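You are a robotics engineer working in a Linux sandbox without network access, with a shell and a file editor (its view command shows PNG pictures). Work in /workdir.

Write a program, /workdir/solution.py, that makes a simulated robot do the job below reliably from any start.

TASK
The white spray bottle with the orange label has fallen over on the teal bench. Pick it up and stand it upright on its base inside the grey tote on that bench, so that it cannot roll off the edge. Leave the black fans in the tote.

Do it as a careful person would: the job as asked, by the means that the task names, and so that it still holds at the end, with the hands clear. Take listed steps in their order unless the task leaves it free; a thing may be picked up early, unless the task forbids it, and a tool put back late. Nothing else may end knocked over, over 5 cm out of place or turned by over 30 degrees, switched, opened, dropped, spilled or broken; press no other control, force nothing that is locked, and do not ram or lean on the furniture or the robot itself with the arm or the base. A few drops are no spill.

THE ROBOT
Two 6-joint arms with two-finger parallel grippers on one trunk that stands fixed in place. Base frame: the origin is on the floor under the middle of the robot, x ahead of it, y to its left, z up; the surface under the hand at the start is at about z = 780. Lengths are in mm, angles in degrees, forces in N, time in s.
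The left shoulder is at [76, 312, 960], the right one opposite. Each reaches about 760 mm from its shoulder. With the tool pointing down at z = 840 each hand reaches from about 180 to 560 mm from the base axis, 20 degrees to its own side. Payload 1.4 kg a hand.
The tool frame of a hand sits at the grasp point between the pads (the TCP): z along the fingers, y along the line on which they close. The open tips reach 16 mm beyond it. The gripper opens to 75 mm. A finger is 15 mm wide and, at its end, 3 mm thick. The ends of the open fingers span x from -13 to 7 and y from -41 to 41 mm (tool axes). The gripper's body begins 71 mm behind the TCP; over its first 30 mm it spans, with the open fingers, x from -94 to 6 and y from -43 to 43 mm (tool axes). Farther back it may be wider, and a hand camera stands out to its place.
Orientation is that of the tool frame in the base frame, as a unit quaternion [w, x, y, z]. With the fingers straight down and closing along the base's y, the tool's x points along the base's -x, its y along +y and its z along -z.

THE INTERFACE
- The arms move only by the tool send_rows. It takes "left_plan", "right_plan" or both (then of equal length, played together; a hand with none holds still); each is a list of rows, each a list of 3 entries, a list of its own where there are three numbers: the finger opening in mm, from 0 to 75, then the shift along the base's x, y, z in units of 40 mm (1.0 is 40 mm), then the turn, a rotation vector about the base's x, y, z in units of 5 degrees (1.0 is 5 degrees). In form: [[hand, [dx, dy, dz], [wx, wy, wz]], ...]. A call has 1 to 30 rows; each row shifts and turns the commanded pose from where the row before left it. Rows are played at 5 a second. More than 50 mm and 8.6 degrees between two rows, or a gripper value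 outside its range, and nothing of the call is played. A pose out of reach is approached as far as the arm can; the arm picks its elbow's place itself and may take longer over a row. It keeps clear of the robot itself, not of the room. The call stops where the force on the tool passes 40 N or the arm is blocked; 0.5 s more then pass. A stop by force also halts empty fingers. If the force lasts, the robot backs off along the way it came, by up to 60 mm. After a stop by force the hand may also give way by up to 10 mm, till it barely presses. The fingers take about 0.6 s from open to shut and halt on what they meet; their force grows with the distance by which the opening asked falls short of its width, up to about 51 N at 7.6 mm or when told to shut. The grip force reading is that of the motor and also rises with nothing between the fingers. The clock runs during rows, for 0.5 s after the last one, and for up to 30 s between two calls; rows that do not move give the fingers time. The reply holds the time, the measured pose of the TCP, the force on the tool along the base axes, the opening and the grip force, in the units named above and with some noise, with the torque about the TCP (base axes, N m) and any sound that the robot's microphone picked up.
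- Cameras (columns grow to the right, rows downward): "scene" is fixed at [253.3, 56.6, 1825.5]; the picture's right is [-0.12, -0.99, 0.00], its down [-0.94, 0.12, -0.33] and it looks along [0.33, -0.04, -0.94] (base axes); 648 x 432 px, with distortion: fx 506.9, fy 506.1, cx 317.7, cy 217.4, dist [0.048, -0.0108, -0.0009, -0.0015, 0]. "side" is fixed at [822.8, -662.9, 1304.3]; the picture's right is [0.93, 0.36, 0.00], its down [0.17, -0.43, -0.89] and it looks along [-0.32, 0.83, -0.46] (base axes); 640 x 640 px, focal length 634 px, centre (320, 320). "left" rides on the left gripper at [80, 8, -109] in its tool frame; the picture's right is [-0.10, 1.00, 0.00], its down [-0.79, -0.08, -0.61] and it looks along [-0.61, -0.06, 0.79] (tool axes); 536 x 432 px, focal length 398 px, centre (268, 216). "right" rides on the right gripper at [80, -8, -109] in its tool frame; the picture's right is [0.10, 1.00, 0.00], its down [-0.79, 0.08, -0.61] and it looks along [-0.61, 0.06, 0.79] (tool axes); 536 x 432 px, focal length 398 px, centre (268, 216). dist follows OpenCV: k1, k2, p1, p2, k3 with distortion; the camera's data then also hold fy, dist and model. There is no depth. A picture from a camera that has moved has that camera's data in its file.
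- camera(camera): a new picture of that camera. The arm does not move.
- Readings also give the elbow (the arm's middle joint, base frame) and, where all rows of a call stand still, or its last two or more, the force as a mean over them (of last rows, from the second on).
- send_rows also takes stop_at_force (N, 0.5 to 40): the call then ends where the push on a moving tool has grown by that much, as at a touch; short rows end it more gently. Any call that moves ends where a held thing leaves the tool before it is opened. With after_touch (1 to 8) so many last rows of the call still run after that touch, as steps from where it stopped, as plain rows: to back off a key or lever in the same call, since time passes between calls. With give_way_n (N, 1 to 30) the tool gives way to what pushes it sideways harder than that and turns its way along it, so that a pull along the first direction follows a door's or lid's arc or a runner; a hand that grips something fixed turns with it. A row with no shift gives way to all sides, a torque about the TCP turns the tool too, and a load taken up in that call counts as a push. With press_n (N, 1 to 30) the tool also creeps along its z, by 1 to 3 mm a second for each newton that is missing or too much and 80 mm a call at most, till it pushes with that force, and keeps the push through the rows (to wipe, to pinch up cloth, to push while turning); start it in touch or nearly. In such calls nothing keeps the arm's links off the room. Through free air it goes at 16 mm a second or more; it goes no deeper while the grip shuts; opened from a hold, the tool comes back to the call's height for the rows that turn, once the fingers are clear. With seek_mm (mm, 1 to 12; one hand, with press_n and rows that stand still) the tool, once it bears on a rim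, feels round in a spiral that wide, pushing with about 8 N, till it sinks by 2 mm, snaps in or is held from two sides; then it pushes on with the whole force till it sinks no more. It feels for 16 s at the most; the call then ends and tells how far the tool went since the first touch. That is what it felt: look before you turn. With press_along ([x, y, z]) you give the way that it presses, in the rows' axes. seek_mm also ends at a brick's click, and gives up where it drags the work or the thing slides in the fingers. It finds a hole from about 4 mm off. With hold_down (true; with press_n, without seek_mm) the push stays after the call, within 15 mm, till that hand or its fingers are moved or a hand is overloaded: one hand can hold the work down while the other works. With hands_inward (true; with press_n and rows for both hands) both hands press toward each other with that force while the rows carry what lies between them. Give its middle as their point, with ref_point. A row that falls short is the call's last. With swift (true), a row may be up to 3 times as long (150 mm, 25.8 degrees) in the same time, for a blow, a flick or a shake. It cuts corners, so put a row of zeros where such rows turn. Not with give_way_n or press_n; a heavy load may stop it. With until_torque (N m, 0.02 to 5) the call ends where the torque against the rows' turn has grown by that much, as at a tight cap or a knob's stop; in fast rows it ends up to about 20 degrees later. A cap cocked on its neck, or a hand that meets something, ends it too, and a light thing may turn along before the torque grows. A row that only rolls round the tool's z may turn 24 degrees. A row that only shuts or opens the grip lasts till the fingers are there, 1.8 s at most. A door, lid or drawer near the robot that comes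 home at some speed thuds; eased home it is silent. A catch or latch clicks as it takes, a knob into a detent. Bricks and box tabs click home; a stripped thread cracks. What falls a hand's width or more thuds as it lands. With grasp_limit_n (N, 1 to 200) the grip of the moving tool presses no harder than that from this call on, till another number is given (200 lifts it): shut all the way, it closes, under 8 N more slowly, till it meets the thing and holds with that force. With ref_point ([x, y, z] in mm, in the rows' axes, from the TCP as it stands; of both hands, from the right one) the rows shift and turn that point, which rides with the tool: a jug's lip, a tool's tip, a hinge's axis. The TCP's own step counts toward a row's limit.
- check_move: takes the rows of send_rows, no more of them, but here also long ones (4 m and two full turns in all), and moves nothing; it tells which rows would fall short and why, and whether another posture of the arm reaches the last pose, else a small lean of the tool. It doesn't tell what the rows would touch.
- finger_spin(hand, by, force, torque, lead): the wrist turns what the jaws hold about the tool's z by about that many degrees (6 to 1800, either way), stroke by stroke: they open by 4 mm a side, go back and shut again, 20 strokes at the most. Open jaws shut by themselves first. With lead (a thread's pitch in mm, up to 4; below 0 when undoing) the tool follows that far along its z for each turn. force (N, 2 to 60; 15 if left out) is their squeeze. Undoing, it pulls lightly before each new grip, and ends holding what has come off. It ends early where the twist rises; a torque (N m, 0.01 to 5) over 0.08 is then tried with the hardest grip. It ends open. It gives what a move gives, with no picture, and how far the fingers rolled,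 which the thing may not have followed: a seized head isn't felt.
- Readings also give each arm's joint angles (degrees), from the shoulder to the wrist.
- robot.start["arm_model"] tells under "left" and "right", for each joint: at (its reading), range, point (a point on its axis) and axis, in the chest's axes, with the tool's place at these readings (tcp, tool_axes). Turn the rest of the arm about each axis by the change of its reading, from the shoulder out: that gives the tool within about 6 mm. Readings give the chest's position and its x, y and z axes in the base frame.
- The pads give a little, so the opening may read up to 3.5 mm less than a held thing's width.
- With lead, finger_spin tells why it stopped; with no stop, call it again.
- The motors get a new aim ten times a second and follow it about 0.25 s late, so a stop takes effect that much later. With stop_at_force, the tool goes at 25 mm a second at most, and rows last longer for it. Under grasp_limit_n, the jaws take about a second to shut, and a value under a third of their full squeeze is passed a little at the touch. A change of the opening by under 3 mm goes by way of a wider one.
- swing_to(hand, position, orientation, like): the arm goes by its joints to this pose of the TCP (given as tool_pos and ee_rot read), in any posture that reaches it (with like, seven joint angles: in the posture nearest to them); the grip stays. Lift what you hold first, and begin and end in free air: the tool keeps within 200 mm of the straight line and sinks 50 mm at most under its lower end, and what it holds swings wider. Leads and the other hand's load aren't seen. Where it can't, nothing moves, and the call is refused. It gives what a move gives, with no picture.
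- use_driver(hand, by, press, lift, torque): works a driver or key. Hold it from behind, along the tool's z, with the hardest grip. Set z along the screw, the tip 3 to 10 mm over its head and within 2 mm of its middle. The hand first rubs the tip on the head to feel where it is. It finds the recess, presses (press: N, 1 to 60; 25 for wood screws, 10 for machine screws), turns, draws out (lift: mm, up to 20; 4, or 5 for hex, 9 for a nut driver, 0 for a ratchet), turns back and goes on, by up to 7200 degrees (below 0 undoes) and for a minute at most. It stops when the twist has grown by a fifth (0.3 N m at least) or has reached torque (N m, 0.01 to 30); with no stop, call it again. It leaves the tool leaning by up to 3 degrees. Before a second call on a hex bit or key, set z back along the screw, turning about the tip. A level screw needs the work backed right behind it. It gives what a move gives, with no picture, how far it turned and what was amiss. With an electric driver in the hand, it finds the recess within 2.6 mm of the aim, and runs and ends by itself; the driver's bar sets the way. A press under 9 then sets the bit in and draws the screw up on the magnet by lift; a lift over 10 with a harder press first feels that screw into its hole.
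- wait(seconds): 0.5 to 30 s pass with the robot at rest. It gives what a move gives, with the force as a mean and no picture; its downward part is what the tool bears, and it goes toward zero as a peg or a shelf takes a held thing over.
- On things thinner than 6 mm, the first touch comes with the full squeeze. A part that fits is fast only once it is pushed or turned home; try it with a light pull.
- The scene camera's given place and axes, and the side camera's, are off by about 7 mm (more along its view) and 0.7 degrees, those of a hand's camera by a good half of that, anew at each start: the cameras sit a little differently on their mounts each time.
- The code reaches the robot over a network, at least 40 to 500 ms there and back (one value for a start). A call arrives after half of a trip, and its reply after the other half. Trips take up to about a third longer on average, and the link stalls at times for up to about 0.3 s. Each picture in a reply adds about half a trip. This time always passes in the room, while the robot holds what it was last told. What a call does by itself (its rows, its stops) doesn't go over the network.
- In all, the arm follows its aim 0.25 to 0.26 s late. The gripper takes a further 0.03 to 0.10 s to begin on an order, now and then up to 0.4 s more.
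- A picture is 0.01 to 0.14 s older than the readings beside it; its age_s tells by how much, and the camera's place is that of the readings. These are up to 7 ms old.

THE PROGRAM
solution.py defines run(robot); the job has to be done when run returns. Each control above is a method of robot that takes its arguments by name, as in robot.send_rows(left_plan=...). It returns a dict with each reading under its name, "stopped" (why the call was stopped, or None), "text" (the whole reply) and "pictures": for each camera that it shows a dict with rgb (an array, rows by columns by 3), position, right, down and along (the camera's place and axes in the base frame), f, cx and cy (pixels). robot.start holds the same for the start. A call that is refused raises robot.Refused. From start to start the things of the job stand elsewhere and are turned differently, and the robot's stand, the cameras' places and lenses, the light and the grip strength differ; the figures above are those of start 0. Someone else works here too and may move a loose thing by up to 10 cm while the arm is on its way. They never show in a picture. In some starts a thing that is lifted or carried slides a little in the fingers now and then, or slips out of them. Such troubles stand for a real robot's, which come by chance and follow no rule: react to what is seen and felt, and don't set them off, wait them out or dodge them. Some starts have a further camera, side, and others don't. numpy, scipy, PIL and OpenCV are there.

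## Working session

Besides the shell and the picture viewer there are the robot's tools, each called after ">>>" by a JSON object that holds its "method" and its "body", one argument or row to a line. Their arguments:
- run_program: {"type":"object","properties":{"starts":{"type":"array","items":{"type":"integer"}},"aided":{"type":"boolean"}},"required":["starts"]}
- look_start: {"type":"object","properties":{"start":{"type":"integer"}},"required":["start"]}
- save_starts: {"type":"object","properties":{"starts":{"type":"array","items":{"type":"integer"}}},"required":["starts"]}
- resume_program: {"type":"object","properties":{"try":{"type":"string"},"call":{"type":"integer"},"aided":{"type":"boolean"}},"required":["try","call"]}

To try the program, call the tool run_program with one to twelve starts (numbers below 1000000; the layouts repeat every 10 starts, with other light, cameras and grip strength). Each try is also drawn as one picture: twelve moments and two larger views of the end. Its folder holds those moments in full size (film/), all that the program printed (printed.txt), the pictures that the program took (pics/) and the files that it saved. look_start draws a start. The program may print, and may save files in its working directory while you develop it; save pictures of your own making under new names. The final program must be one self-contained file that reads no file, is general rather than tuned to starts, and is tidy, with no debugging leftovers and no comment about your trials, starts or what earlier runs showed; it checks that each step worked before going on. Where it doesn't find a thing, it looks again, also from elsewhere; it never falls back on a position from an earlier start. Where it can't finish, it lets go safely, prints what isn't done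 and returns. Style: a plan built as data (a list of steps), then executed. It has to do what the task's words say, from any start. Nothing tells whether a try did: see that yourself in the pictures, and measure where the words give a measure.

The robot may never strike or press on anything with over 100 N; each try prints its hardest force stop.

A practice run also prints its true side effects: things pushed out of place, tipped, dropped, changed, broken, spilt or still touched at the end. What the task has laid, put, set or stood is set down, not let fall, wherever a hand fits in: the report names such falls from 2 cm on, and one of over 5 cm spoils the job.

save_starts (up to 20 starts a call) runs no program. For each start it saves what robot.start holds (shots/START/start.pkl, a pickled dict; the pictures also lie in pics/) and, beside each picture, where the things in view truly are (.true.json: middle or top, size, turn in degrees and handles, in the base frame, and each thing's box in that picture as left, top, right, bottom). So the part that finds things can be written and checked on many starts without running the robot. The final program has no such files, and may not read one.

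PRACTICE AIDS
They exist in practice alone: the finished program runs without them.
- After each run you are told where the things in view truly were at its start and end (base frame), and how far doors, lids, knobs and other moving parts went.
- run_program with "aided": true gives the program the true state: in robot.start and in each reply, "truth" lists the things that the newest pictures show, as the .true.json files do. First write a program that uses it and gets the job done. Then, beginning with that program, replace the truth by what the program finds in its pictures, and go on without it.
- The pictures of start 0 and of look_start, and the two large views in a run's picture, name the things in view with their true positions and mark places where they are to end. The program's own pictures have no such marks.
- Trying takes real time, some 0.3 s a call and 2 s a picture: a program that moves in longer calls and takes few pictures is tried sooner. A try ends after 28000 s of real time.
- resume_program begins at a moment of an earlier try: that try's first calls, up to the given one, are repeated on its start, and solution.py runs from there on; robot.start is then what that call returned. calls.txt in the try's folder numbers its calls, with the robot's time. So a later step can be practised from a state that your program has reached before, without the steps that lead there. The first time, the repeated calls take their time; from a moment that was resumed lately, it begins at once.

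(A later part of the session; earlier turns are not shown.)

```bash
cd /workdir; ls; wc -l src/*.py; cat dev/build.sh; cat src/10_geom.py src/20_things.py src/30_chain.py
```

```text
dev
pics
runs
shots
solution.py
src
src_v1
start0
  131 src/10_geom.py
  155 src/20_things.py
  100 src/30_chain.py
  314 src/40_vision.py
  257 src/50_planning.py
  124 src/60_arm.py
  381 src/70_job.py
 1462 total
#!/bin/bash
cd /workdir
if [ "$1" = final ]; then cat src/[1-8]*.py > solution.py; else cat src/[1-8]*.py dev/hook.py $2 > solution.py; fi
python3 -c "import ast;ast.parse(open('solution.py').read())" && wc -l solution.py
import itertools
from dataclasses import dataclass
from functools import cached_property, reduce

import cv2
import numpy as np
from scipy import ndimage
from scipy.interpolate import make_interp_spline
from scipy.spatial import ConvexHull
from scipy.spatial.transform import Rotation

# ------------------------------------------------------------------ geometry
# Lengths are in mm and angles in degrees. A pose is a 4 x 4 matrix; most
# helpers also take stacks of them.

X, Y, Z = 0, 1, 2
UP = np.array([0.0, 0.0, 1.0])
inv = np.linalg.inv


def norm(v):
    return np.sqrt(np.einsum("...i,...i", v, v))


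def shift(x=0.0, y=0.0, z=0.0):
    at = np.stack(np.broadcast_arrays(x, y, z), -1)
    T = np.tile(np.eye(4), at.shape[:-1] + (1, 1))
    T[..., :3, 3] = at
    return T


def turn(axis, angle):
    angle = np.radians(angle)
    i, j = (axis + 1) % 3, (axis + 2) % 3
    T = np.tile(np.eye(4), np.shape(angle) + (1, 1))
    T[..., i, i] = T[..., j, j] = np.cos(angle)
    T[..., j, i], T[..., i, j] = np.sin(angle), -np.sin(angle)
    return T


def apply(T, points):
    """A point, or rows of points, of frame T in the axes of its parent."""
    points = np.asarray(points, float)
    if points.ndim == 1:
        return T[..., :3, :3] @ points + T[..., :3, 3]
    return points @ np.swapaxes(T[..., :3, :3], -1, -2) + T[..., None, :3, 3]


def rotvec(T):
    return np.degrees(Rotation.from_matrix(T[..., :3, :3]).as_rotvec())


def turned(T, vector, point):
    """T after a rotation (a rotation vector) about a point."""
    R = np.eye(4)
    R[:3, :3] = cv2.Rodrigues(np.radians(np.asarray(vector, float)))[0]
    return shift(*point) @ R @ shift(*-np.asarray(point)) @ T


def between(A, B, count):
    """Poses along the straight way from A to B, without A itself."""
    spin, step = rotvec(B @ inv(A)), B[:3, 3] - A[:3, 3]
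    return np.array([shift(*step * part) @ turned(A, spin * part, A[:3, 3])
                     for part in np.arange(1, count + 1) / count])


def tilt(T):
    """The angle between a frame's z and the vertical."""
    return np.degrees(np.arccos(np.clip(T[..., 2, 2], -1, 1)))


def righting(T):
    """The smallest rotation vector that makes a frame's z vertical."""
    axis = np.cross(T[:3, 2], UP)
    return axis / max(norm(axis), 1e-9) * tilt(T)


def bearing(v):
    return np.degrees(np.arctan2(v[..., 1], v[..., 0]))


def resampled(rows, at):
    """Rows blended linearly, at fractional row numbers."""
    return make_interp_spline(np.arange(len(rows)), rows, k=1)(at)


def wrap(angle):
    return (angle + 180) % 360 - 180


def box(xs, ys, zs):
    return np.array(list(itertools.product(xs, ys, zs)), float)


def ring(z, a, b, squareness=2.0, count=24):
    """Points on an oval of half-axes a and b round the z axis."""
    t = np.arange(count) * 2 * np.pi / count
    xy = np.column_stack([np.cos(t), np.sin(t)])
    xy = np.sign(xy) * np.abs(xy) ** (2 / squareness) * [a, b]
    return np.column_stack([xy, np.full(count, z)])


def drum(radius, z0, z1, count=24):
    return np.vstack([ring(z, radius, radius, count=count) for z in (z0, z1)])


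def slab(outline, half, bevel):
    """A plate with this outline in the xz plane and bevelled edges."""
    outer = np.array(outline, float)
    away = outer - outer.mean(0)
    inner = outer - bevel * away / np.abs(away).max(0)
    return np.array([(x, side * y, z) for side in (-1, 1)
                     for rim, y in ((outer, half - bevel), (inner, half))
                     for x, z in rim])


def faces(solid):
    """The outward planes of the convex hull of some points."""
    return np.unique(ConvexHull(solid).equations.round(4), axis=0)


def cloud(solids, spacing):
    """Points spread through convex solids, their corners among them."""
    corners = np.vstack(solids)
    lines = [np.linspace(a, b, int(norm(a - b) / spacing) + 2)
             for solid in solids for a, b in itertools.combinations(solid, 2)]
    points = np.vstack(lines)
    cells = np.round(points / spacing)
    return np.vstack([corners, points[np.unique(cells, axis=0, return_index=True)[1]]])


# ---------------------------------------------------------------- the bottle
# Its frame: origin in the middle of the base, z up through the neck, the
# nozzle toward -x, the front label toward -y.

WHITE, ORANGE = 1, 2
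WEIGHT = 8.0
BALANCE = np.array([0.0, 0.0, 85.0])
MIDDLE = np.array([0.0, 0.0, 135.0])
SECTIONS = [  # z, half width along x, half width along y
    (0, 47, 25), (5, 52, 28.4), (12, 52.5, 29), (98, 52, 29), (110, 49.7, 27.5),
    (120, 45.3, 25.3), (135, 37.5, 21), (150, 29.5, 19.7), (165, 21.5, 20),
    (180, 14, 14.4), (186, 14, 14), (209, 13.6, 13.5)]
SQUARENESS = 2.7


def bottle_solids():
    """The bottle as convex pieces with their colours, the belly first."""
    rings = [ring(z, a, b, np.interp(z, [120, 180], [SQUARENESS, 2])) for z, a, b in SECTIONS]
    body = [np.vstack(rings[i:j + 1]) for i, j in ((0, 5), (5, 6), (6, 8), (8, 9), (9, 11))]
    head = [slab(outline, 11.8, 1.5) for outline in (
        [(-44.5, 249), (-43.5, 270), (22, 267), (31, 259.5), (14, 237), (-10.5, 238)],
        [(10.5, 237.5), (21, 267), (31, 259.5), (39, 229.5), (33.5, 225.5)])]
    collar = [drum(16.1, 208.5, 226), drum(10.7, 226, 238)]
    nozzle = [slab([(-58.5, 252), (-58.5, 266.5), (-44.5, 266.5), (-44.5, 252)], 7.5, 1)]
    trigger = [slab(outline, 6.6, 1) for outline in (
        [(-40.5, 246.5), (-32, 244.5), (-40, 222), (-47, 221)],
        [(-39.5, 222), (-47, 222), (-43.5, 201.5), (-39, 201)])]
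    return ([(piece, WHITE) for piece in body + head]
            + [(piece, ORANGE) for piece in collar + nozzle + trigger])


def label_strips():
    """The orange parts of both labels as flat strips, with their normals."""
    strips = []
    for side, x0, x1, z0, z1 in ((-1, -47.5, 47.5, 13, 98), (1, -44.5, 44.5, 79, 86),
                                 (1, -44.5, -41, 17, 79), (1, 41, 44.5, 17, 79)):
        xs = np.linspace(x0, x1, int((x1 - x0) / 15) + 2)
        ys = side * 29 * (1 - np.abs(xs / 52) ** SQUARENESS) ** (1 / SQUARENESS)
        for a, b in itertools.pairwise(zip(xs, ys)):
            normal = side * np.array([a[1] - b[1], b[0] - a[0], 0])
            strips.append((np.array([(*end, z) for end in (a, b) for z in (z0, z1)]), normal))
    return strips


class BottleModel:
    """The bottle's shape, for drawing it and for keeping clear of it."""

    CELL, CORNER = 2.0, np.array([-110.0, -80.0, -50.0])

    def __init__(self):
        solids, strips = bottle_solids(), label_strips()
        self.solids = [piece for piece, _ in solids]
        pieces = self.solids + [piece for piece, _ in strips]
        self.corners = np.vstack(pieces)
        self.starts = np.cumsum([0] + [len(piece) for piece in pieces])
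        self.colour = np.array([0] + [c for _, c in solids] + [ORANGE] * len(strips), np.uint8)
        self.centres = np.array([piece.mean(0) for piece in pieces])
        self.normals = np.array([normal for _, normal in strips])
        self.points = np.vstack([ring(*section, SQUARENESS, 12) for section in
                                 SECTIONS[::2] + [(40, 52, 29), (70, 52, 29), (98, 52, 29)]]
                                + [cloud(self.solids[5:], 25)[::4]])
        self.field = self._distance_field()

    def _distance_field(self):
        grid = np.indices((110, 80, 185)).transpose(1, 2, 3, 0) * self.CELL + self.CORNER
        free = np.ones(grid.shape[:3], bool)
        for solid in self.solids:
            low, high = ((f(solid, 0) - self.CORNER) // self.CELL for f in (np.min, np.max))
            part = tuple(slice(int(a), int(b) + 2) for a, b in zip(low, high))
            planes = faces(solid)
            free[part] &= (grid[part] @ planes[:, :3].T + planes[:, 3]).max(-1) > 0.5
        outside, inside = (ndimage.distance_transform_edt(m, self.CELL) for m in (free, ~free))
        return (outside - inside).astype(np.float32)

    def distance(self, bottle, points):
        """How far points are from the bottle at this pose; below 0 inside it."""
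        cells = (apply(inv(bottle), points) - self.CORNER) / self.CELL
        nearest = np.clip(np.round(cells), 0, np.array(self.field.shape) - 1).astype(int)
        return self.field[tuple(np.moveaxis(nearest, -1, 0))] + self.CELL * np.maximum(
            norm(cells - nearest) - 1, 0) * 0.5

    def lowest(self, bottle):
        return apply(bottle, self.corners)[..., 2].min(-1)

    def back_to_front(self, eye):
        """The pieces that an eye (in the bottle's frame) may see, in painting order."""
        count = len(self.solids)
        depth = norm(self.centres - eye)
        depth[count:] = depth[0] - 0.01
        facing = ((eye - self.centres[count:]) * self.normals).sum(1) > 0
        shown = np.concatenate([np.ones(count, bool), facing])
        return [i for i in np.argsort(-depth) if shown[i]]


BOTTLE = BottleModel()

# ------------------------------------------------------------ bench and tote
# The tote's frame: origin under its middle at z = 0, y along its length.

BENCH, TOTE_FLOOR, RIM = 780.0, 784.0, 900.0
TOTE_OUTER, TOTE_INNER = np.array([150.0, 200.0]), np.array([134.0, 184.0])
RIM_WIDTH = 12.0
FAN_RADIUS, FAN_TOP = 47.0, 802.0
STAND = box((-60, 178), (-425, 425), (830, 895))


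def beyond(a, b):
    """Signed distance from a shape, given those along two directions square to each other."""
    return np.sqrt(np.maximum(a, 0) ** 2 + np.maximum(b, 0) ** 2) + np.minimum(np.maximum(a, b), 0)


def outside_box(points, half):
    """Signed distance from a box or rectangle round the origin."""
    overs = [np.abs(points[..., i]) - extent for i, extent in enumerate(half)]
    return reduce(beyond, overs)


@dataclass
class Room:
    """What stands on the bench besides the bottle."""
    tote: np.ndarray
    fans: np.ndarray

    def in_tote(self, points):
        """How far inside the tote's walls points are, seen from above."""
        return -outside_box(apply(inv(self.tote), points)[..., :2], TOTE_INNER)

    def floor_under(self, point):
        return TOTE_FLOOR if self.in_tote(point) > 0 else BENCH

    def distance(self, points):
        """How far points are from the tote's walls, the fans and the robot's stand."""
        flat = apply(inv(self.tote), points)[..., :2]
        wall = np.maximum(outside_box(flat, TOTE_OUTER), -outside_box(flat, TOTE_INNER))
        gap = beyond(wall, points[..., 2] - RIM)
        for fan in self.fans:
            across = norm(points[..., :2] - fan) - FAN_RADIUS
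            gap = np.minimum(gap, beyond(across, points[..., 2] - FAN_TOP))
        return np.minimum(gap, outside_box(points - STAND.mean(0), np.ptp(STAND, axis=0) / 2))

    def headroom(self, points):
        """The same, with the bench counted in."""
        return np.minimum(self.distance(points), points[..., 2] - BENCH)

    def gap_to(self, bottles):
        """How far the bottle is from all that, at each of some poses."""
        return self.distance(apply(bottles, BOTTLE.points)).min(-1)

    def walls(self):
        (x0, y0), (x1, y1) = TOTE_OUTER - RIM_WIDTH, TOTE_OUTER
        spans = [((s * x0, s * x1), (-y1, y1)) for s in (-1, 1)]
        spans += [((-x1, x1), (s * y0, s * y1)) for s in (-1, 1)]
        return [apply(self.tote, box(xs, ys, (BENCH, RIM))) for xs, ys in spans]


# ------------------------------------------------------------ the arm's model

SIDES = {"left": 1, "right": -1}
SHOULDER_OFFSET, UPPER_ARM, FOREARM, FOREARM_BEND, WRIST = 20.0, 264.0, 252.3, 13.76, 74.0
TOOL_OFFSET = np.array([44.0, 0.0, 166.4])
GIVE = np.array([0.75, 0.75, 0.75, 5.2, 5.2, 5.2])  # how each joint yields, degrees per N m
FRICTION = np.array([0.22, 0.65, 0.55, 0.65, 0.3, 0.18])  # how far each joint trails its aim
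OPEN = 75.0


def finger_solids(gap):
    blade = [(5, 16, 3), (-9, 16, 3), (5, -20, 11), (-58, -38, 8), (5, -71, 30), (-58, -71, 28)]
    heel = [(-58, -38, 8), (-100, -54, 20), (-100, -71, 20), (-58, -71, 28)]
    return [np.array([(x, side * (gap / 2 + y), z) for x, z, thick in part for y in (0, thick)])
            for side in (-1, 1) for part in (blade, heel)]


def camera_solids(side):
    lens = 8 * side
    return [box((-14, 80), (lens - 5, lens + 5), (-123, -113)),
            apply(shift(87, lens, -118) @ turn(Y, -38), box(*[(-11, 11)] * 3))]


PALM = [box((-94, 6), (-50, 50), (-101, -71)), apply(shift(-TOOL_OFFSET[0]), drum(32, -200, -101, 8))]
LINKS = [[box((-38, 38), (-38, 38), (40, UPPER_ARM + 35))],
         [box((-70, 30), (-38, 38), (-20, FOREARM + 10))],
         [box((-87, -32), (-33, 33), (-50, 33)), box((-38, 38), (-52, 52), (-110, -42))]]


class Chain:
    """Kinematics and shape of one arm; q holds its six joint angles."""

    def __init__(self, hand, start):
        model = start["arm_model"][hand]
        self.hand, self.side = hand, SIDES[hand]
        self.low, self.high = np.delete(model["range"], 2, axis=0).T
        self.low[2] = FOREARM_BEND
        self.foot = np.add(start["chest position"], [*model["point"][0][:2], model["point"][1][2]])
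        self.link_points = [cloud(solids, 45) for solids in LINKS[1:]]
        self.clouds = {}

    def frames(self, q):
        """The frames of upper arm, forearm, wrist and tool."""
        q = np.moveaxis(np.asarray(q, float), -1, 0)
        upper = shift(*self.foot) @ turn(Z, -self.side * q[0]) @ shift(SHOULDER_OFFSET) @ turn(Y, q[1])
        fore = upper @ shift(z=UPPER_ARM) @ turn(Y, q[2] - FOREARM_BEND)
        wrist = fore @ shift(z=FOREARM) @ turn(Y, q[3] + FOREARM_BEND) @ shift(z=WRIST)
        hand = wrist @ turn(X, self.side * (90 - q[4])) @ turn(Z, -self.side * q[5])
        return upper, fore, wrist, hand @ shift(*TOOL_OFFSET)

    def tool(self, q):
        return self.frames(q)[3]

    def solve(self, T):
        """Joint angles for tool poses, and the slack left to the nearest joint
        limit (degrees) or to the arm's full stretch (mm): below 0 is out of reach."""
        centre = apply(T, -TOOL_OFFSET) - self.foot
        swing = bearing(centre)
        R = (turn(Z, -swing) @ T)[..., :3, :3]
        pitch = np.arctan2(R[..., 0, 2], R[..., 2, 2])
        lean = np.degrees(np.arcsin(np.clip(R[..., 1, 2], -1, 1)))
        out = norm(centre[..., :2]) - SHOULDER_OFFSET - WRIST * np.sin(pitch)
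        up = centre[..., 2] - WRIST * np.cos(pitch)
        span = np.hypot(out, up)
        bend = np.arccos(np.clip(
            (span ** 2 - UPPER_ARM ** 2 - FOREARM ** 2) / (2 * UPPER_ARM * FOREARM), -1, 1))
        shoulder = np.degrees(np.arctan2(out, up) - np.arctan2(
            FOREARM * np.sin(bend), UPPER_ARM + FOREARM * np.cos(bend)))
        elbow = np.degrees(bend) + FOREARM_BEND
        across = R[..., 0, :] * np.cos(pitch)[..., None] - R[..., 2, :] * np.sin(pitch)[..., None]
        q = np.stack([-self.side * swing, shoulder, elbow,
                      wrap(np.degrees(pitch) - shoulder - elbow),
                      90 + self.side * lean, self.side * bearing(across)], -1)
        slack = np.minimum(q - self.low, self.high - q).min(-1)
        return q, np.minimum(slack, UPPER_ARM + FOREARM - span)

    def sag(self, q, place):
        """How far the joints yield to each newton of weight at a place in the tool frame."""
        upper, fore, wrist, tool = self.frames(q)
        load = apply(tool, place)
        joints = [(upper, Y, 0), (upper, Y, 1), (fore, Y, 1), (wrist @ shift(z=-WRIST), Y, 1),
                  (wrist, X, -self.side), (tool @ shift(*-TOOL_OFFSET), Z, -self.side)]
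        torques = [sense * np.cross(load - frame[..., :3, 3], frame[..., :3, axis])[..., 2]
                   for frame, axis, sense in joints]
        return GIVE * np.stack(torques, -1) / 1000

    def solids(self, q, gap):
        """The whole arm as convex solids in the base frame."""
        groups = LINKS + [PALM + finger_solids(gap) + camera_solids(self.side)]
        return [apply(frame, solid) for frame, group in zip(self.frames(q), groups) for solid in group]

    def points(self, q, gap):
        """Points all over forearm, wrist and hand, in the base frame."""
        if gap not in self.clouds:
            self.clouds[gap] = np.vstack([cloud(PALM, 26), cloud(camera_solids(self.side), 12),
                                          cloud(finger_solids(gap), 18)])
        groups = self.link_points + [self.clouds[gap]]
        return np.concatenate([apply(*pair) for pair in zip(self.frames(q)[1:], groups)], -2)
```

```bash
cd /workdir; cat src/40_vision.py
```

```text
# -------------------------------------------------------------------- vision

WORK_AREA = ((120, 1000), (-750, 750))  # x and y between which things are looked for


def sample(image, pixels):
    method = cv2.INTER_NEAREST if image.dtype == np.uint8 else cv2.INTER_LINEAR
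    grid = pixels.astype(np.float32).reshape(len(pixels), -1, 2)
    return cv2.remap(image, grid, None, method).reshape(pixels.shape[:-1] + image.shape[2:])


class View:
    """A picture, where its camera stood, and the solids that may hide things in it."""

    def __init__(self, picture, correction, blockers):
        self.lens = picture
        left, _, right = np.linalg.svd(np.column_stack([picture[k] for k in ("right", "down", "along")]))
        self.axes = correction[:3, :3] @ left @ right
        self.eye = apply(correction, picture["position"])
        self.rgb = np.asarray(picture["rgb"], np.float32)[..., :3]
        red, green, blue = np.moveaxis(self.rgb, -1, 0)
        self.white = np.sqrt(self.rgb.min(2) / 255)
        self.orange = (np.clip(2 * (red - blue) / (red + 25) - 0.3, 0, 1)
                       * np.clip(6 * (red - green) / (red + 25) + 0.6, 0, 1))
        self.teal = np.clip(8 * (np.minimum(green, blue + 20) - red) / (green + 25) - 0.8, 0, 1)
        self.blockers = list(blockers)
        self.planes = [faces(solid) for solid in self.blockers]

    def block(self, solids):
        self.planes += [faces(solid) for solid in solids]

    def project(self, points):
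        local = (points - self.eye) @ self.axes
        x, y = np.moveaxis(local[..., :2] / np.maximum(local[..., 2:], 8), -1, 0)
        k1, k2, p1, p2, k3 = self.lens.get("dist", np.zeros(5))
        r = np.minimum(x * x + y * y, 1.5)
        grow = 1 + r * (k1 + r * (k2 + r * k3))
        x, y = (x * grow + 2 * p1 * x * y + p2 * (r + 2 * x * x),
                y * grow + 2 * p2 * x * y + p1 * (r + 2 * y * y))
        f = self.lens["f"]
        return np.stack([self.lens["cx"] + f * x, self.lens["cy"] + self.lens.get("fy", f) * y], -1) - 0.5

    def shows(self, pixels):
        return ((pixels > 2) & (pixels < np.array(self.white.shape[::-1]) - 3)).all(-1)

    def at_height(self, point, z):
        """Where the line of sight through a point meets a level plane."""
        return self.eye + (point - self.eye) * (z - self.eye[2]) / (point[2] - self.eye[2])

    def hidden(self, points, margin):
        """Which points lie behind a blocker, each taken as grown by a margin."""
        hidden = np.zeros(len(points), bool)
        for planes in self.planes:
            near = planes[:, :3] @ self.eye + planes[:, 3] - margin
            far = points @ planes[:, :3].T + planes[:, 3] - margin
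            crossing = near / np.where(near == far, 1e-9, near - far)
            enter = np.where(near > 0, np.where(far > 0, 2, crossing), 0).max(1)
            hidden |= enter < np.where((near <= 0) & (far > 0), crossing, 1).min(1)
        return hidden

    def unblocked(self, border=5):
        """A picture that is 0 on the blockers and some pixels round them, else 1."""
        mask = np.ones(self.white.shape, np.uint8)
        for solid in self.blockers:
            cv2.fillConvexPoly(mask, cv2.convexHull(self.project(solid).astype(np.int32)), 0)
        return cv2.erode(mask, np.ones((2 * border + 1,) * 2), borderValue=1).astype(np.float32)

    def likeness(self):
        """For and against each pixel being the bottle's white, and its orange."""
        bench = self.rgb[..., 1][self.teal > 0.9]
        level = np.median(bench) if bench.size else 130.0
        white = np.clip((self.rgb.min(2) / level - 1.05) / 0.2, -1, 1)
        seen = self.unblocked()
        return seen * white, seen * np.maximum(3 * self.orange - 1, 0.3 * white - 0.5)


def plan_grid(z, cell, area=WORK_AREA):
    """Points of a level plane, x along the rows and y along the columns."""
    xs, ys = (np.arange(*span, cell) for span in area)
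    return np.stack(np.broadcast_arrays(xs[:, None], ys, float(z)), -1)


def paint(view, bottle, shape=None, corner=0.0, scale=1.0):
    """Draws the bottle's pieces by number; also gives the edges of their outlines."""
    pixels = ((view.project(apply(bottle, BOTTLE.corners)) - corner) * scale).astype(np.float32)
    fine = np.round(pixels * 16).astype(np.int32)
    pieces, edges = np.zeros(shape or view.white.shape, np.uint8), []
    for i in BOTTLE.back_to_front(apply(inv(bottle), view.eye)):
        first, last = BOTTLE.starts[i:i + 2]
        hull = first + cv2.convexHull(pixels[first:last], returnPoints=False)[:, 0]
        cv2.fillConvexPoly(pieces, fine[hull], int(i) + 1, shift=4)
        edges += [(a, b, i + 1) for a, b in zip(hull, (*hull[1:], hull[0]))]
    return pieces, pixels, np.array(edges)


def outline(view, bottle):
    """Points on the bottle's visible outlines and colour borders: their places,
    their outward normals in the picture, and the colours inside and outside."""
    pieces, pixels, edges = paint(view, bottle)
    run = pixels[edges[:, 1]] - pixels[edges[:, 0]]
    lengths = np.minimum(norm(run), 600) + 1e-6
    ends = np.cumsum(lengths)
    marks = np.arange(0, ends[-1], max(2.5, ends[-1] / 1500))
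    k = np.searchsorted(ends, marks)
    left = ((ends[k] - marks) / lengths[k])[:, None]
    points = apply(bottle, BOTTLE.corners[edges[k, 0]] * left + BOTTLE.corners[edges[k, 1]] * (1 - left))
    normals = run[k, ::-1] * [1, -1] / (norm(run[k])[:, None] + 1e-6)
    at = view.project(points)
    inside, outside = BOTTLE.colour[edges[k, 2]], BOTTLE.colour[sample(pieces, at + 1.8 * normals)]
    keep = (sample(pieces, at - 0.8 * normals) == edges[k, 2]) & (inside != outside) & view.shows(at)
    keep &= (points - view.eye) @ view.axes[:, 2] > 25
    keep[keep] = ~view.hidden(points[keep], 3)
    return points[keep], normals[keep], inside[keep], outside[keep]


def edge_offsets(view, points, normals, inside, outside, reach):
    """How many pixels along each normal the expected edge is seen, and how surely."""
    steps = np.arange(-8, 9) * reach / 6
    lines = view.project(points)[:, None] + normals[:, None] * steps[:, None]
    orange = 0.3 * sample(view.orange, lines)
    signal = np.where((inside == ORANGE)[:, None], orange,
                      np.where((outside == ORANGE)[:, None], -orange, sample(view.white, lines)))
    drop = np.maximum(signal[:, :-4] + signal[:, 1:-3] - signal[:, 3:-1] - signal[:, 4:], 0) / 2
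    steps = steps[2:-2]
    best = np.clip((drop * np.exp(-0.7 * (steps / reach) ** 2)).argmax(1), 1, len(steps) - 2)
    before, peak, after = (drop[np.arange(len(best)), best + i] for i in (-1, 0, 1))
    part = np.clip((after - before) / (2 * np.maximum(2 * peak - before - after, 1e-3)), -1, 1)
    return steps[best] + part * reach / 6, np.clip(peak / 0.08, 0, 1) ** 2


def agreement(view, bottle):
    """The share of the bottle's visible outline that the picture confirms."""
    seen = outline(view, bottle)
    if len(seen[0]) < 25:
        return 0.0
    near = max(1.5, 0.8 * view.lens["f"] / norm(seen[0] - view.eye).min())
    offsets, sure = edge_offsets(view, *seen, 2 * near)
    return float(np.mean(sure * (np.abs(offsets) < near)))


def fit_bottle(views, guess, anchor=MIDDLE, loose=(30, 10), drift=0.01, floor=None, first=20):
    """Fits the bottle's pose to its edges in some pictures.

    loose: how far the guess may be off (mm at the anchor point, degrees);
    drift: how far each camera may be from its given place; floor: the height
    at which the bottle rests; first: how far (mm) edges are looked for at first.
    Gives the pose and each camera's offset."""
    count = 6 + 3 * len(views)
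    stiffness = np.concatenate([np.repeat(loose, 3), np.full(count - 6, drift)]) ** -2.0
    bottle, offsets = guess, np.zeros((len(views), 3))
    for search in np.geomspace(first, 2, 11):
        centre, rows = apply(bottle, anchor), []
        for i, view in enumerate(views):
            points, normals, *colours = outline(view, shift(*-offsets[i]) @ bottle)
            if len(points) < 10:
                continue
            reach = max(3, search * view.lens["f"] / np.median(norm(points - view.eye)))
            found, sure = edge_offsets(view, points, normals, *colours, reach)
            moved = view.project(points[:, None] + 0.1 * np.eye(3)) - view.project(points)[:, None]
            slope = 10 * (moved * normals[:, None]).sum(-1)
            rates = np.zeros((len(points), count))
            rates[:, :6] = np.hstack([slope, np.radians(np.cross(points + offsets[i] - centre, slope))])
            rates[:, 6 + 3 * i:9 + 3 * i] = -slope
            rows.append(np.column_stack([rates / reach, found / reach, sure]))
        if not rows:
            break
        rates, found, sure = np.split(np.vstack(rows), [count, count + 1], axis=1)
        pull = np.concatenate([apply(guess, anchor) - centre, rotvec(guess @ inv(bottle)), -offsets.ravel()])
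        known, wanted = np.diag(stiffness), stiffness * pull
        if floor is not None:
            corners = apply(bottle, BOTTLE.corners)
            low = corners[corners[:, 2].argmin()]
            rate = np.concatenate([UP, np.radians(np.cross(low - centre, UP)), np.zeros(count - 6)])
            known, wanted = known + np.outer(rate, rate) / 4, wanted + rate * (floor - low[2]) / 4
        step = np.zeros(count)
        for _ in range(3):
            weighted = rates * sure * 2 / (1 + ((found - rates @ step[:, None]) / 0.3) ** 2)
            step = np.linalg.solve(weighted.T @ rates + known, weighted.T @ found[:, 0] + wanted)
        bottle = shift(*step[:3]) @ turned(bottle, step[3:6], centre)
        offsets = offsets + step[6:].reshape(-1, 3)
    return bottle, offsets


def resting_poses():
    """Ways for the bottle to stand, lean or lie, with its middle over the origin."""
    for lean, roll in [(0, 0), *itertools.product((35, 65, 90), (0, 90, 180, 270))]:
        for heading in range(0, 360, 15):
            bottle = turn(Z, heading) @ turn(Y, lean) @ turn(Z, roll) @ shift(*-MIDDLE)
            yield shift(z=BENCH - BOTTLE.lowest(bottle)) @ bottle


def bottle_guesses(view, white, orange):
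    """Poses whose drawing matches the colours round the likeliest spots, best first."""
    grid = plan_grid(BENCH + 80, 6)
    near_white, near_orange = (ndimage.gaussian_filter(sample(np.maximum(m, 0), view.project(grid)), 7)
                               for m in (white, orange))
    promise, guesses = near_white * np.sqrt(near_orange), []
    for _ in range(3):
        spot = grid.reshape(-1, 3)[promise.argmax()]
        if promise.max() < 0.002:
            break
        promise[norm(grid - spot) < 220] = 0
        scale = norm(spot - view.eye) / view.lens["f"] / 4
        corner = view.project(spot) - 90 / scale
        window = corner + plan_grid(0, 1, ((0, 180), (0, 180)))[..., 1::-1] / scale
        maps = [sample(cv2.GaussianBlur(m, (0, 0), 1), window) for m in (white, orange)]
        for bottle in resting_poses():
            middle = view.at_height(spot, apply(bottle, MIDDLE)[2])
            bottle = shift(*middle[:2]) @ bottle
            drawn = BOTTLE.colour[paint(view, bottle, (100, 100), corner + 40 / scale, scale)[0]]
            match = sum(cv2.matchTemplate(m, (drawn == colour).astype(np.float32), cv2.TM_CCORR)
                        for m, colour in zip(maps, (WHITE, ORANGE)))
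            _, score, _, best = cv2.minMaxLoc(match)
            across = (view.project(middle + np.eye(3)[:2]) - view.project(middle)).T
            guesses.append((score, shift(*np.linalg.solve(across, (np.array(best) - 40) / scale)) @ bottle))
    return [bottle for _, bottle in sorted(guesses, key=lambda guess: -guess[0])]


def find_bottle(view):
    """The bottle's pose from one picture, or None."""
    white, orange = view.likeness()
    best, best_score = None, 0.0
    for guess in bottle_guesses(view, white, orange)[:14]:
        bottle, _ = fit_bottle([view], guess, loose=(25, 15))
        drawn = BOTTLE.colour[paint(view, bottle)[0]]
        pixel = norm(apply(bottle, MIDDLE) - view.eye) / view.lens["f"]
        area = white[drawn == WHITE].sum() + orange[drawn == ORANGE].sum()
        edges = agreement(view, bottle)
        if edges > 0.45 and area * pixel ** 2 > 1200 and area * edges > best_score:
            best, best_score = bottle, area * edges
    return best


def refind_bottle(view, guess, anchor, span, loose):
    """The bottle's pose within `span` mm and `loose` degrees of a guess, and its agreement."""
    orange = cv2.resize(view.likeness()[1], None, fx=0.5, fy=0.5, interpolation=cv2.INTER_AREA)
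    steps = np.linspace(-span, span, 2 * int(span / 8) + 1)
    moves = box(steps, steps, (-span / 2, 0, span / 2)) @ view.axes.T
    overlap = np.array([orange[BOTTLE.colour[paint(view, moved, orange.shape, 0.5, 0.5)[0]] == ORANGE].sum()
                        for moved in shift(*moves.T) @ guess])
    starts = [guess, *shift(*moves[np.argsort(-overlap)[:3]].T) @ guess]
    fits = [fit_bottle([view], start, anchor, (span, loose), first=8)[0] for start in starts]
    return max(((fit, agreement(view, fit)) for fit in fits), key=lambda pair: pair[1])


def rim_lines(inset):
    """Points along the tote's four sides, this far inside its outline."""
    x, y = TOTE_OUTER - inset
    along = np.linspace(-0.93, 0.93, 24)
    sides = [(s * x, along * y) for s in (-1, 1)] + [(along * x, s * y) for s in (-1, 1)]
    return np.array([np.column_stack(np.broadcast_arrays(a, b, RIM)) for a, b in sides])


def rim_match(view, totes, blur):
    """How well each of some poses lays the tote's rim on a light band round a grey inside."""
    soft = cv2.GaussianBlur(view.rgb, (0, 0), blur)
    seen = view.unblocked()
    insets = (-4.5, 2.5, RIM_WIDTH - 2.5, RIM_WIDTH + 4.5)
    lines = [view.project(apply(totes, rim_lines(inset).reshape(-1, 3))) for inset in insets]
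    beyond, outer, inner, within = (np.log(sample(soft, line) + 10) for line in lines)
    contrast = np.minimum(norm(outer - beyond), 0.35) + np.clip((inner - within).sum(-1) / 1.7, -0.1, 0.35)
    known = sample(seen, lines[0]) * view.shows(lines[0])
    sides = (contrast * known + 0.1 * (1 - known)).reshape(len(totes), 4, -1).mean(-1)
    green = sample(view.teal, np.concatenate(lines[2:], 1)).mean(-1)
    return np.sqrt(np.maximum(sides, 0)).mean(-1) - green


def tote_guesses(view):
    """Poses at which the tote would cover a gap in the teal of the bench, best first."""
    cell = 10
    grid = plan_grid(RIM, cell, ((0, 1300), (-1000, 1000)))
    teal = sample(view.teal, view.project(grid))
    places = np.zeros((0, 4))
    for yaw in range(-90, 90, 6):
        cells = apply(turn(Z, -yaw), plan_grid(0, cell, ((-300, 301), (-300, 301))))
        out = outside_box(cells[..., :2], TOTE_OUTER)
        inside, round_it = out < -5, (out > 5) & (out < 45)
        fit = cv2.filter2D(teal, -1, round_it / round_it.sum() - 4 * inside / inside.sum())
        peaks = (fit == ndimage.maximum_filter(fit, 9)) & (fit > 0.03)
        places = np.vstack([places, np.column_stack([grid[peaks][:, :2], np.full(peaks.sum(), yaw), fit[peaks]])])
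    return [shift(x, y) @ turn(Z, yaw) for x, y, yaw, _ in places[np.argsort(-places[:, 3])[:12]]]


def find_tote(view, guesses):
    """The tote's pose near one of some guesses, or None."""
    best = None, 0.38
    for tote in guesses:
        for span, step, blur in ((70, 7, 1.8), (9, 3, 1.0), (3, 1, 0.7)):
            moves = np.arange(-span, span + 1, step)
            dx, dy, spin = box(moves, moves, np.arange(-2, 3) * step * 0.28).T
            totes = tote @ shift(dx, dy) @ turn(Z, spin)
            match = rim_match(view, totes, blur)
            tote = totes[match.argmax()]
        if match.max() > best[1]:
            best = tote, match.max()
    return best[0]


def find_fans(view, room, bottle, least=0.13):
    """The middles of the dark discs on the tote's floor that show at least this share of their edge."""
    view.blockers += room.walls() + ([] if bottle is None else [apply(bottle, solid) for solid in BOTTLE.solids])
    middles = apply(room.tote, plan_grid(FAN_TOP, 3, [(-r, r) for r in TOTE_INNER - FAN_RADIUS + 5])).reshape(-1, 3)
    light, seen = np.log(cv2.GaussianBlur(view.rgb.mean(2), (0, 0), 0.8) + 8), view.unblocked(2)
    inner, outer = (view.project(middles[:, None] + ring(0, r, r, count=36))
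                    for r in (FAN_RADIUS - 4, FAN_RADIUS + 7))
    step = np.clip((sample(light, outer) - sample(light, inner) - 0.15) / 0.2, -1, 1)
    match = (step * sample(seen, inner) * sample(seen, outer)).mean(1)
    fans = []
    while match.max() > least:
        fans.append(middles[match.argmax(), :2])
        match[norm(middles[:, :2] - fans[-1]) < 1.8 * FAN_RADIUS] = 0
    return np.array(fans).reshape(-1, 2)
```

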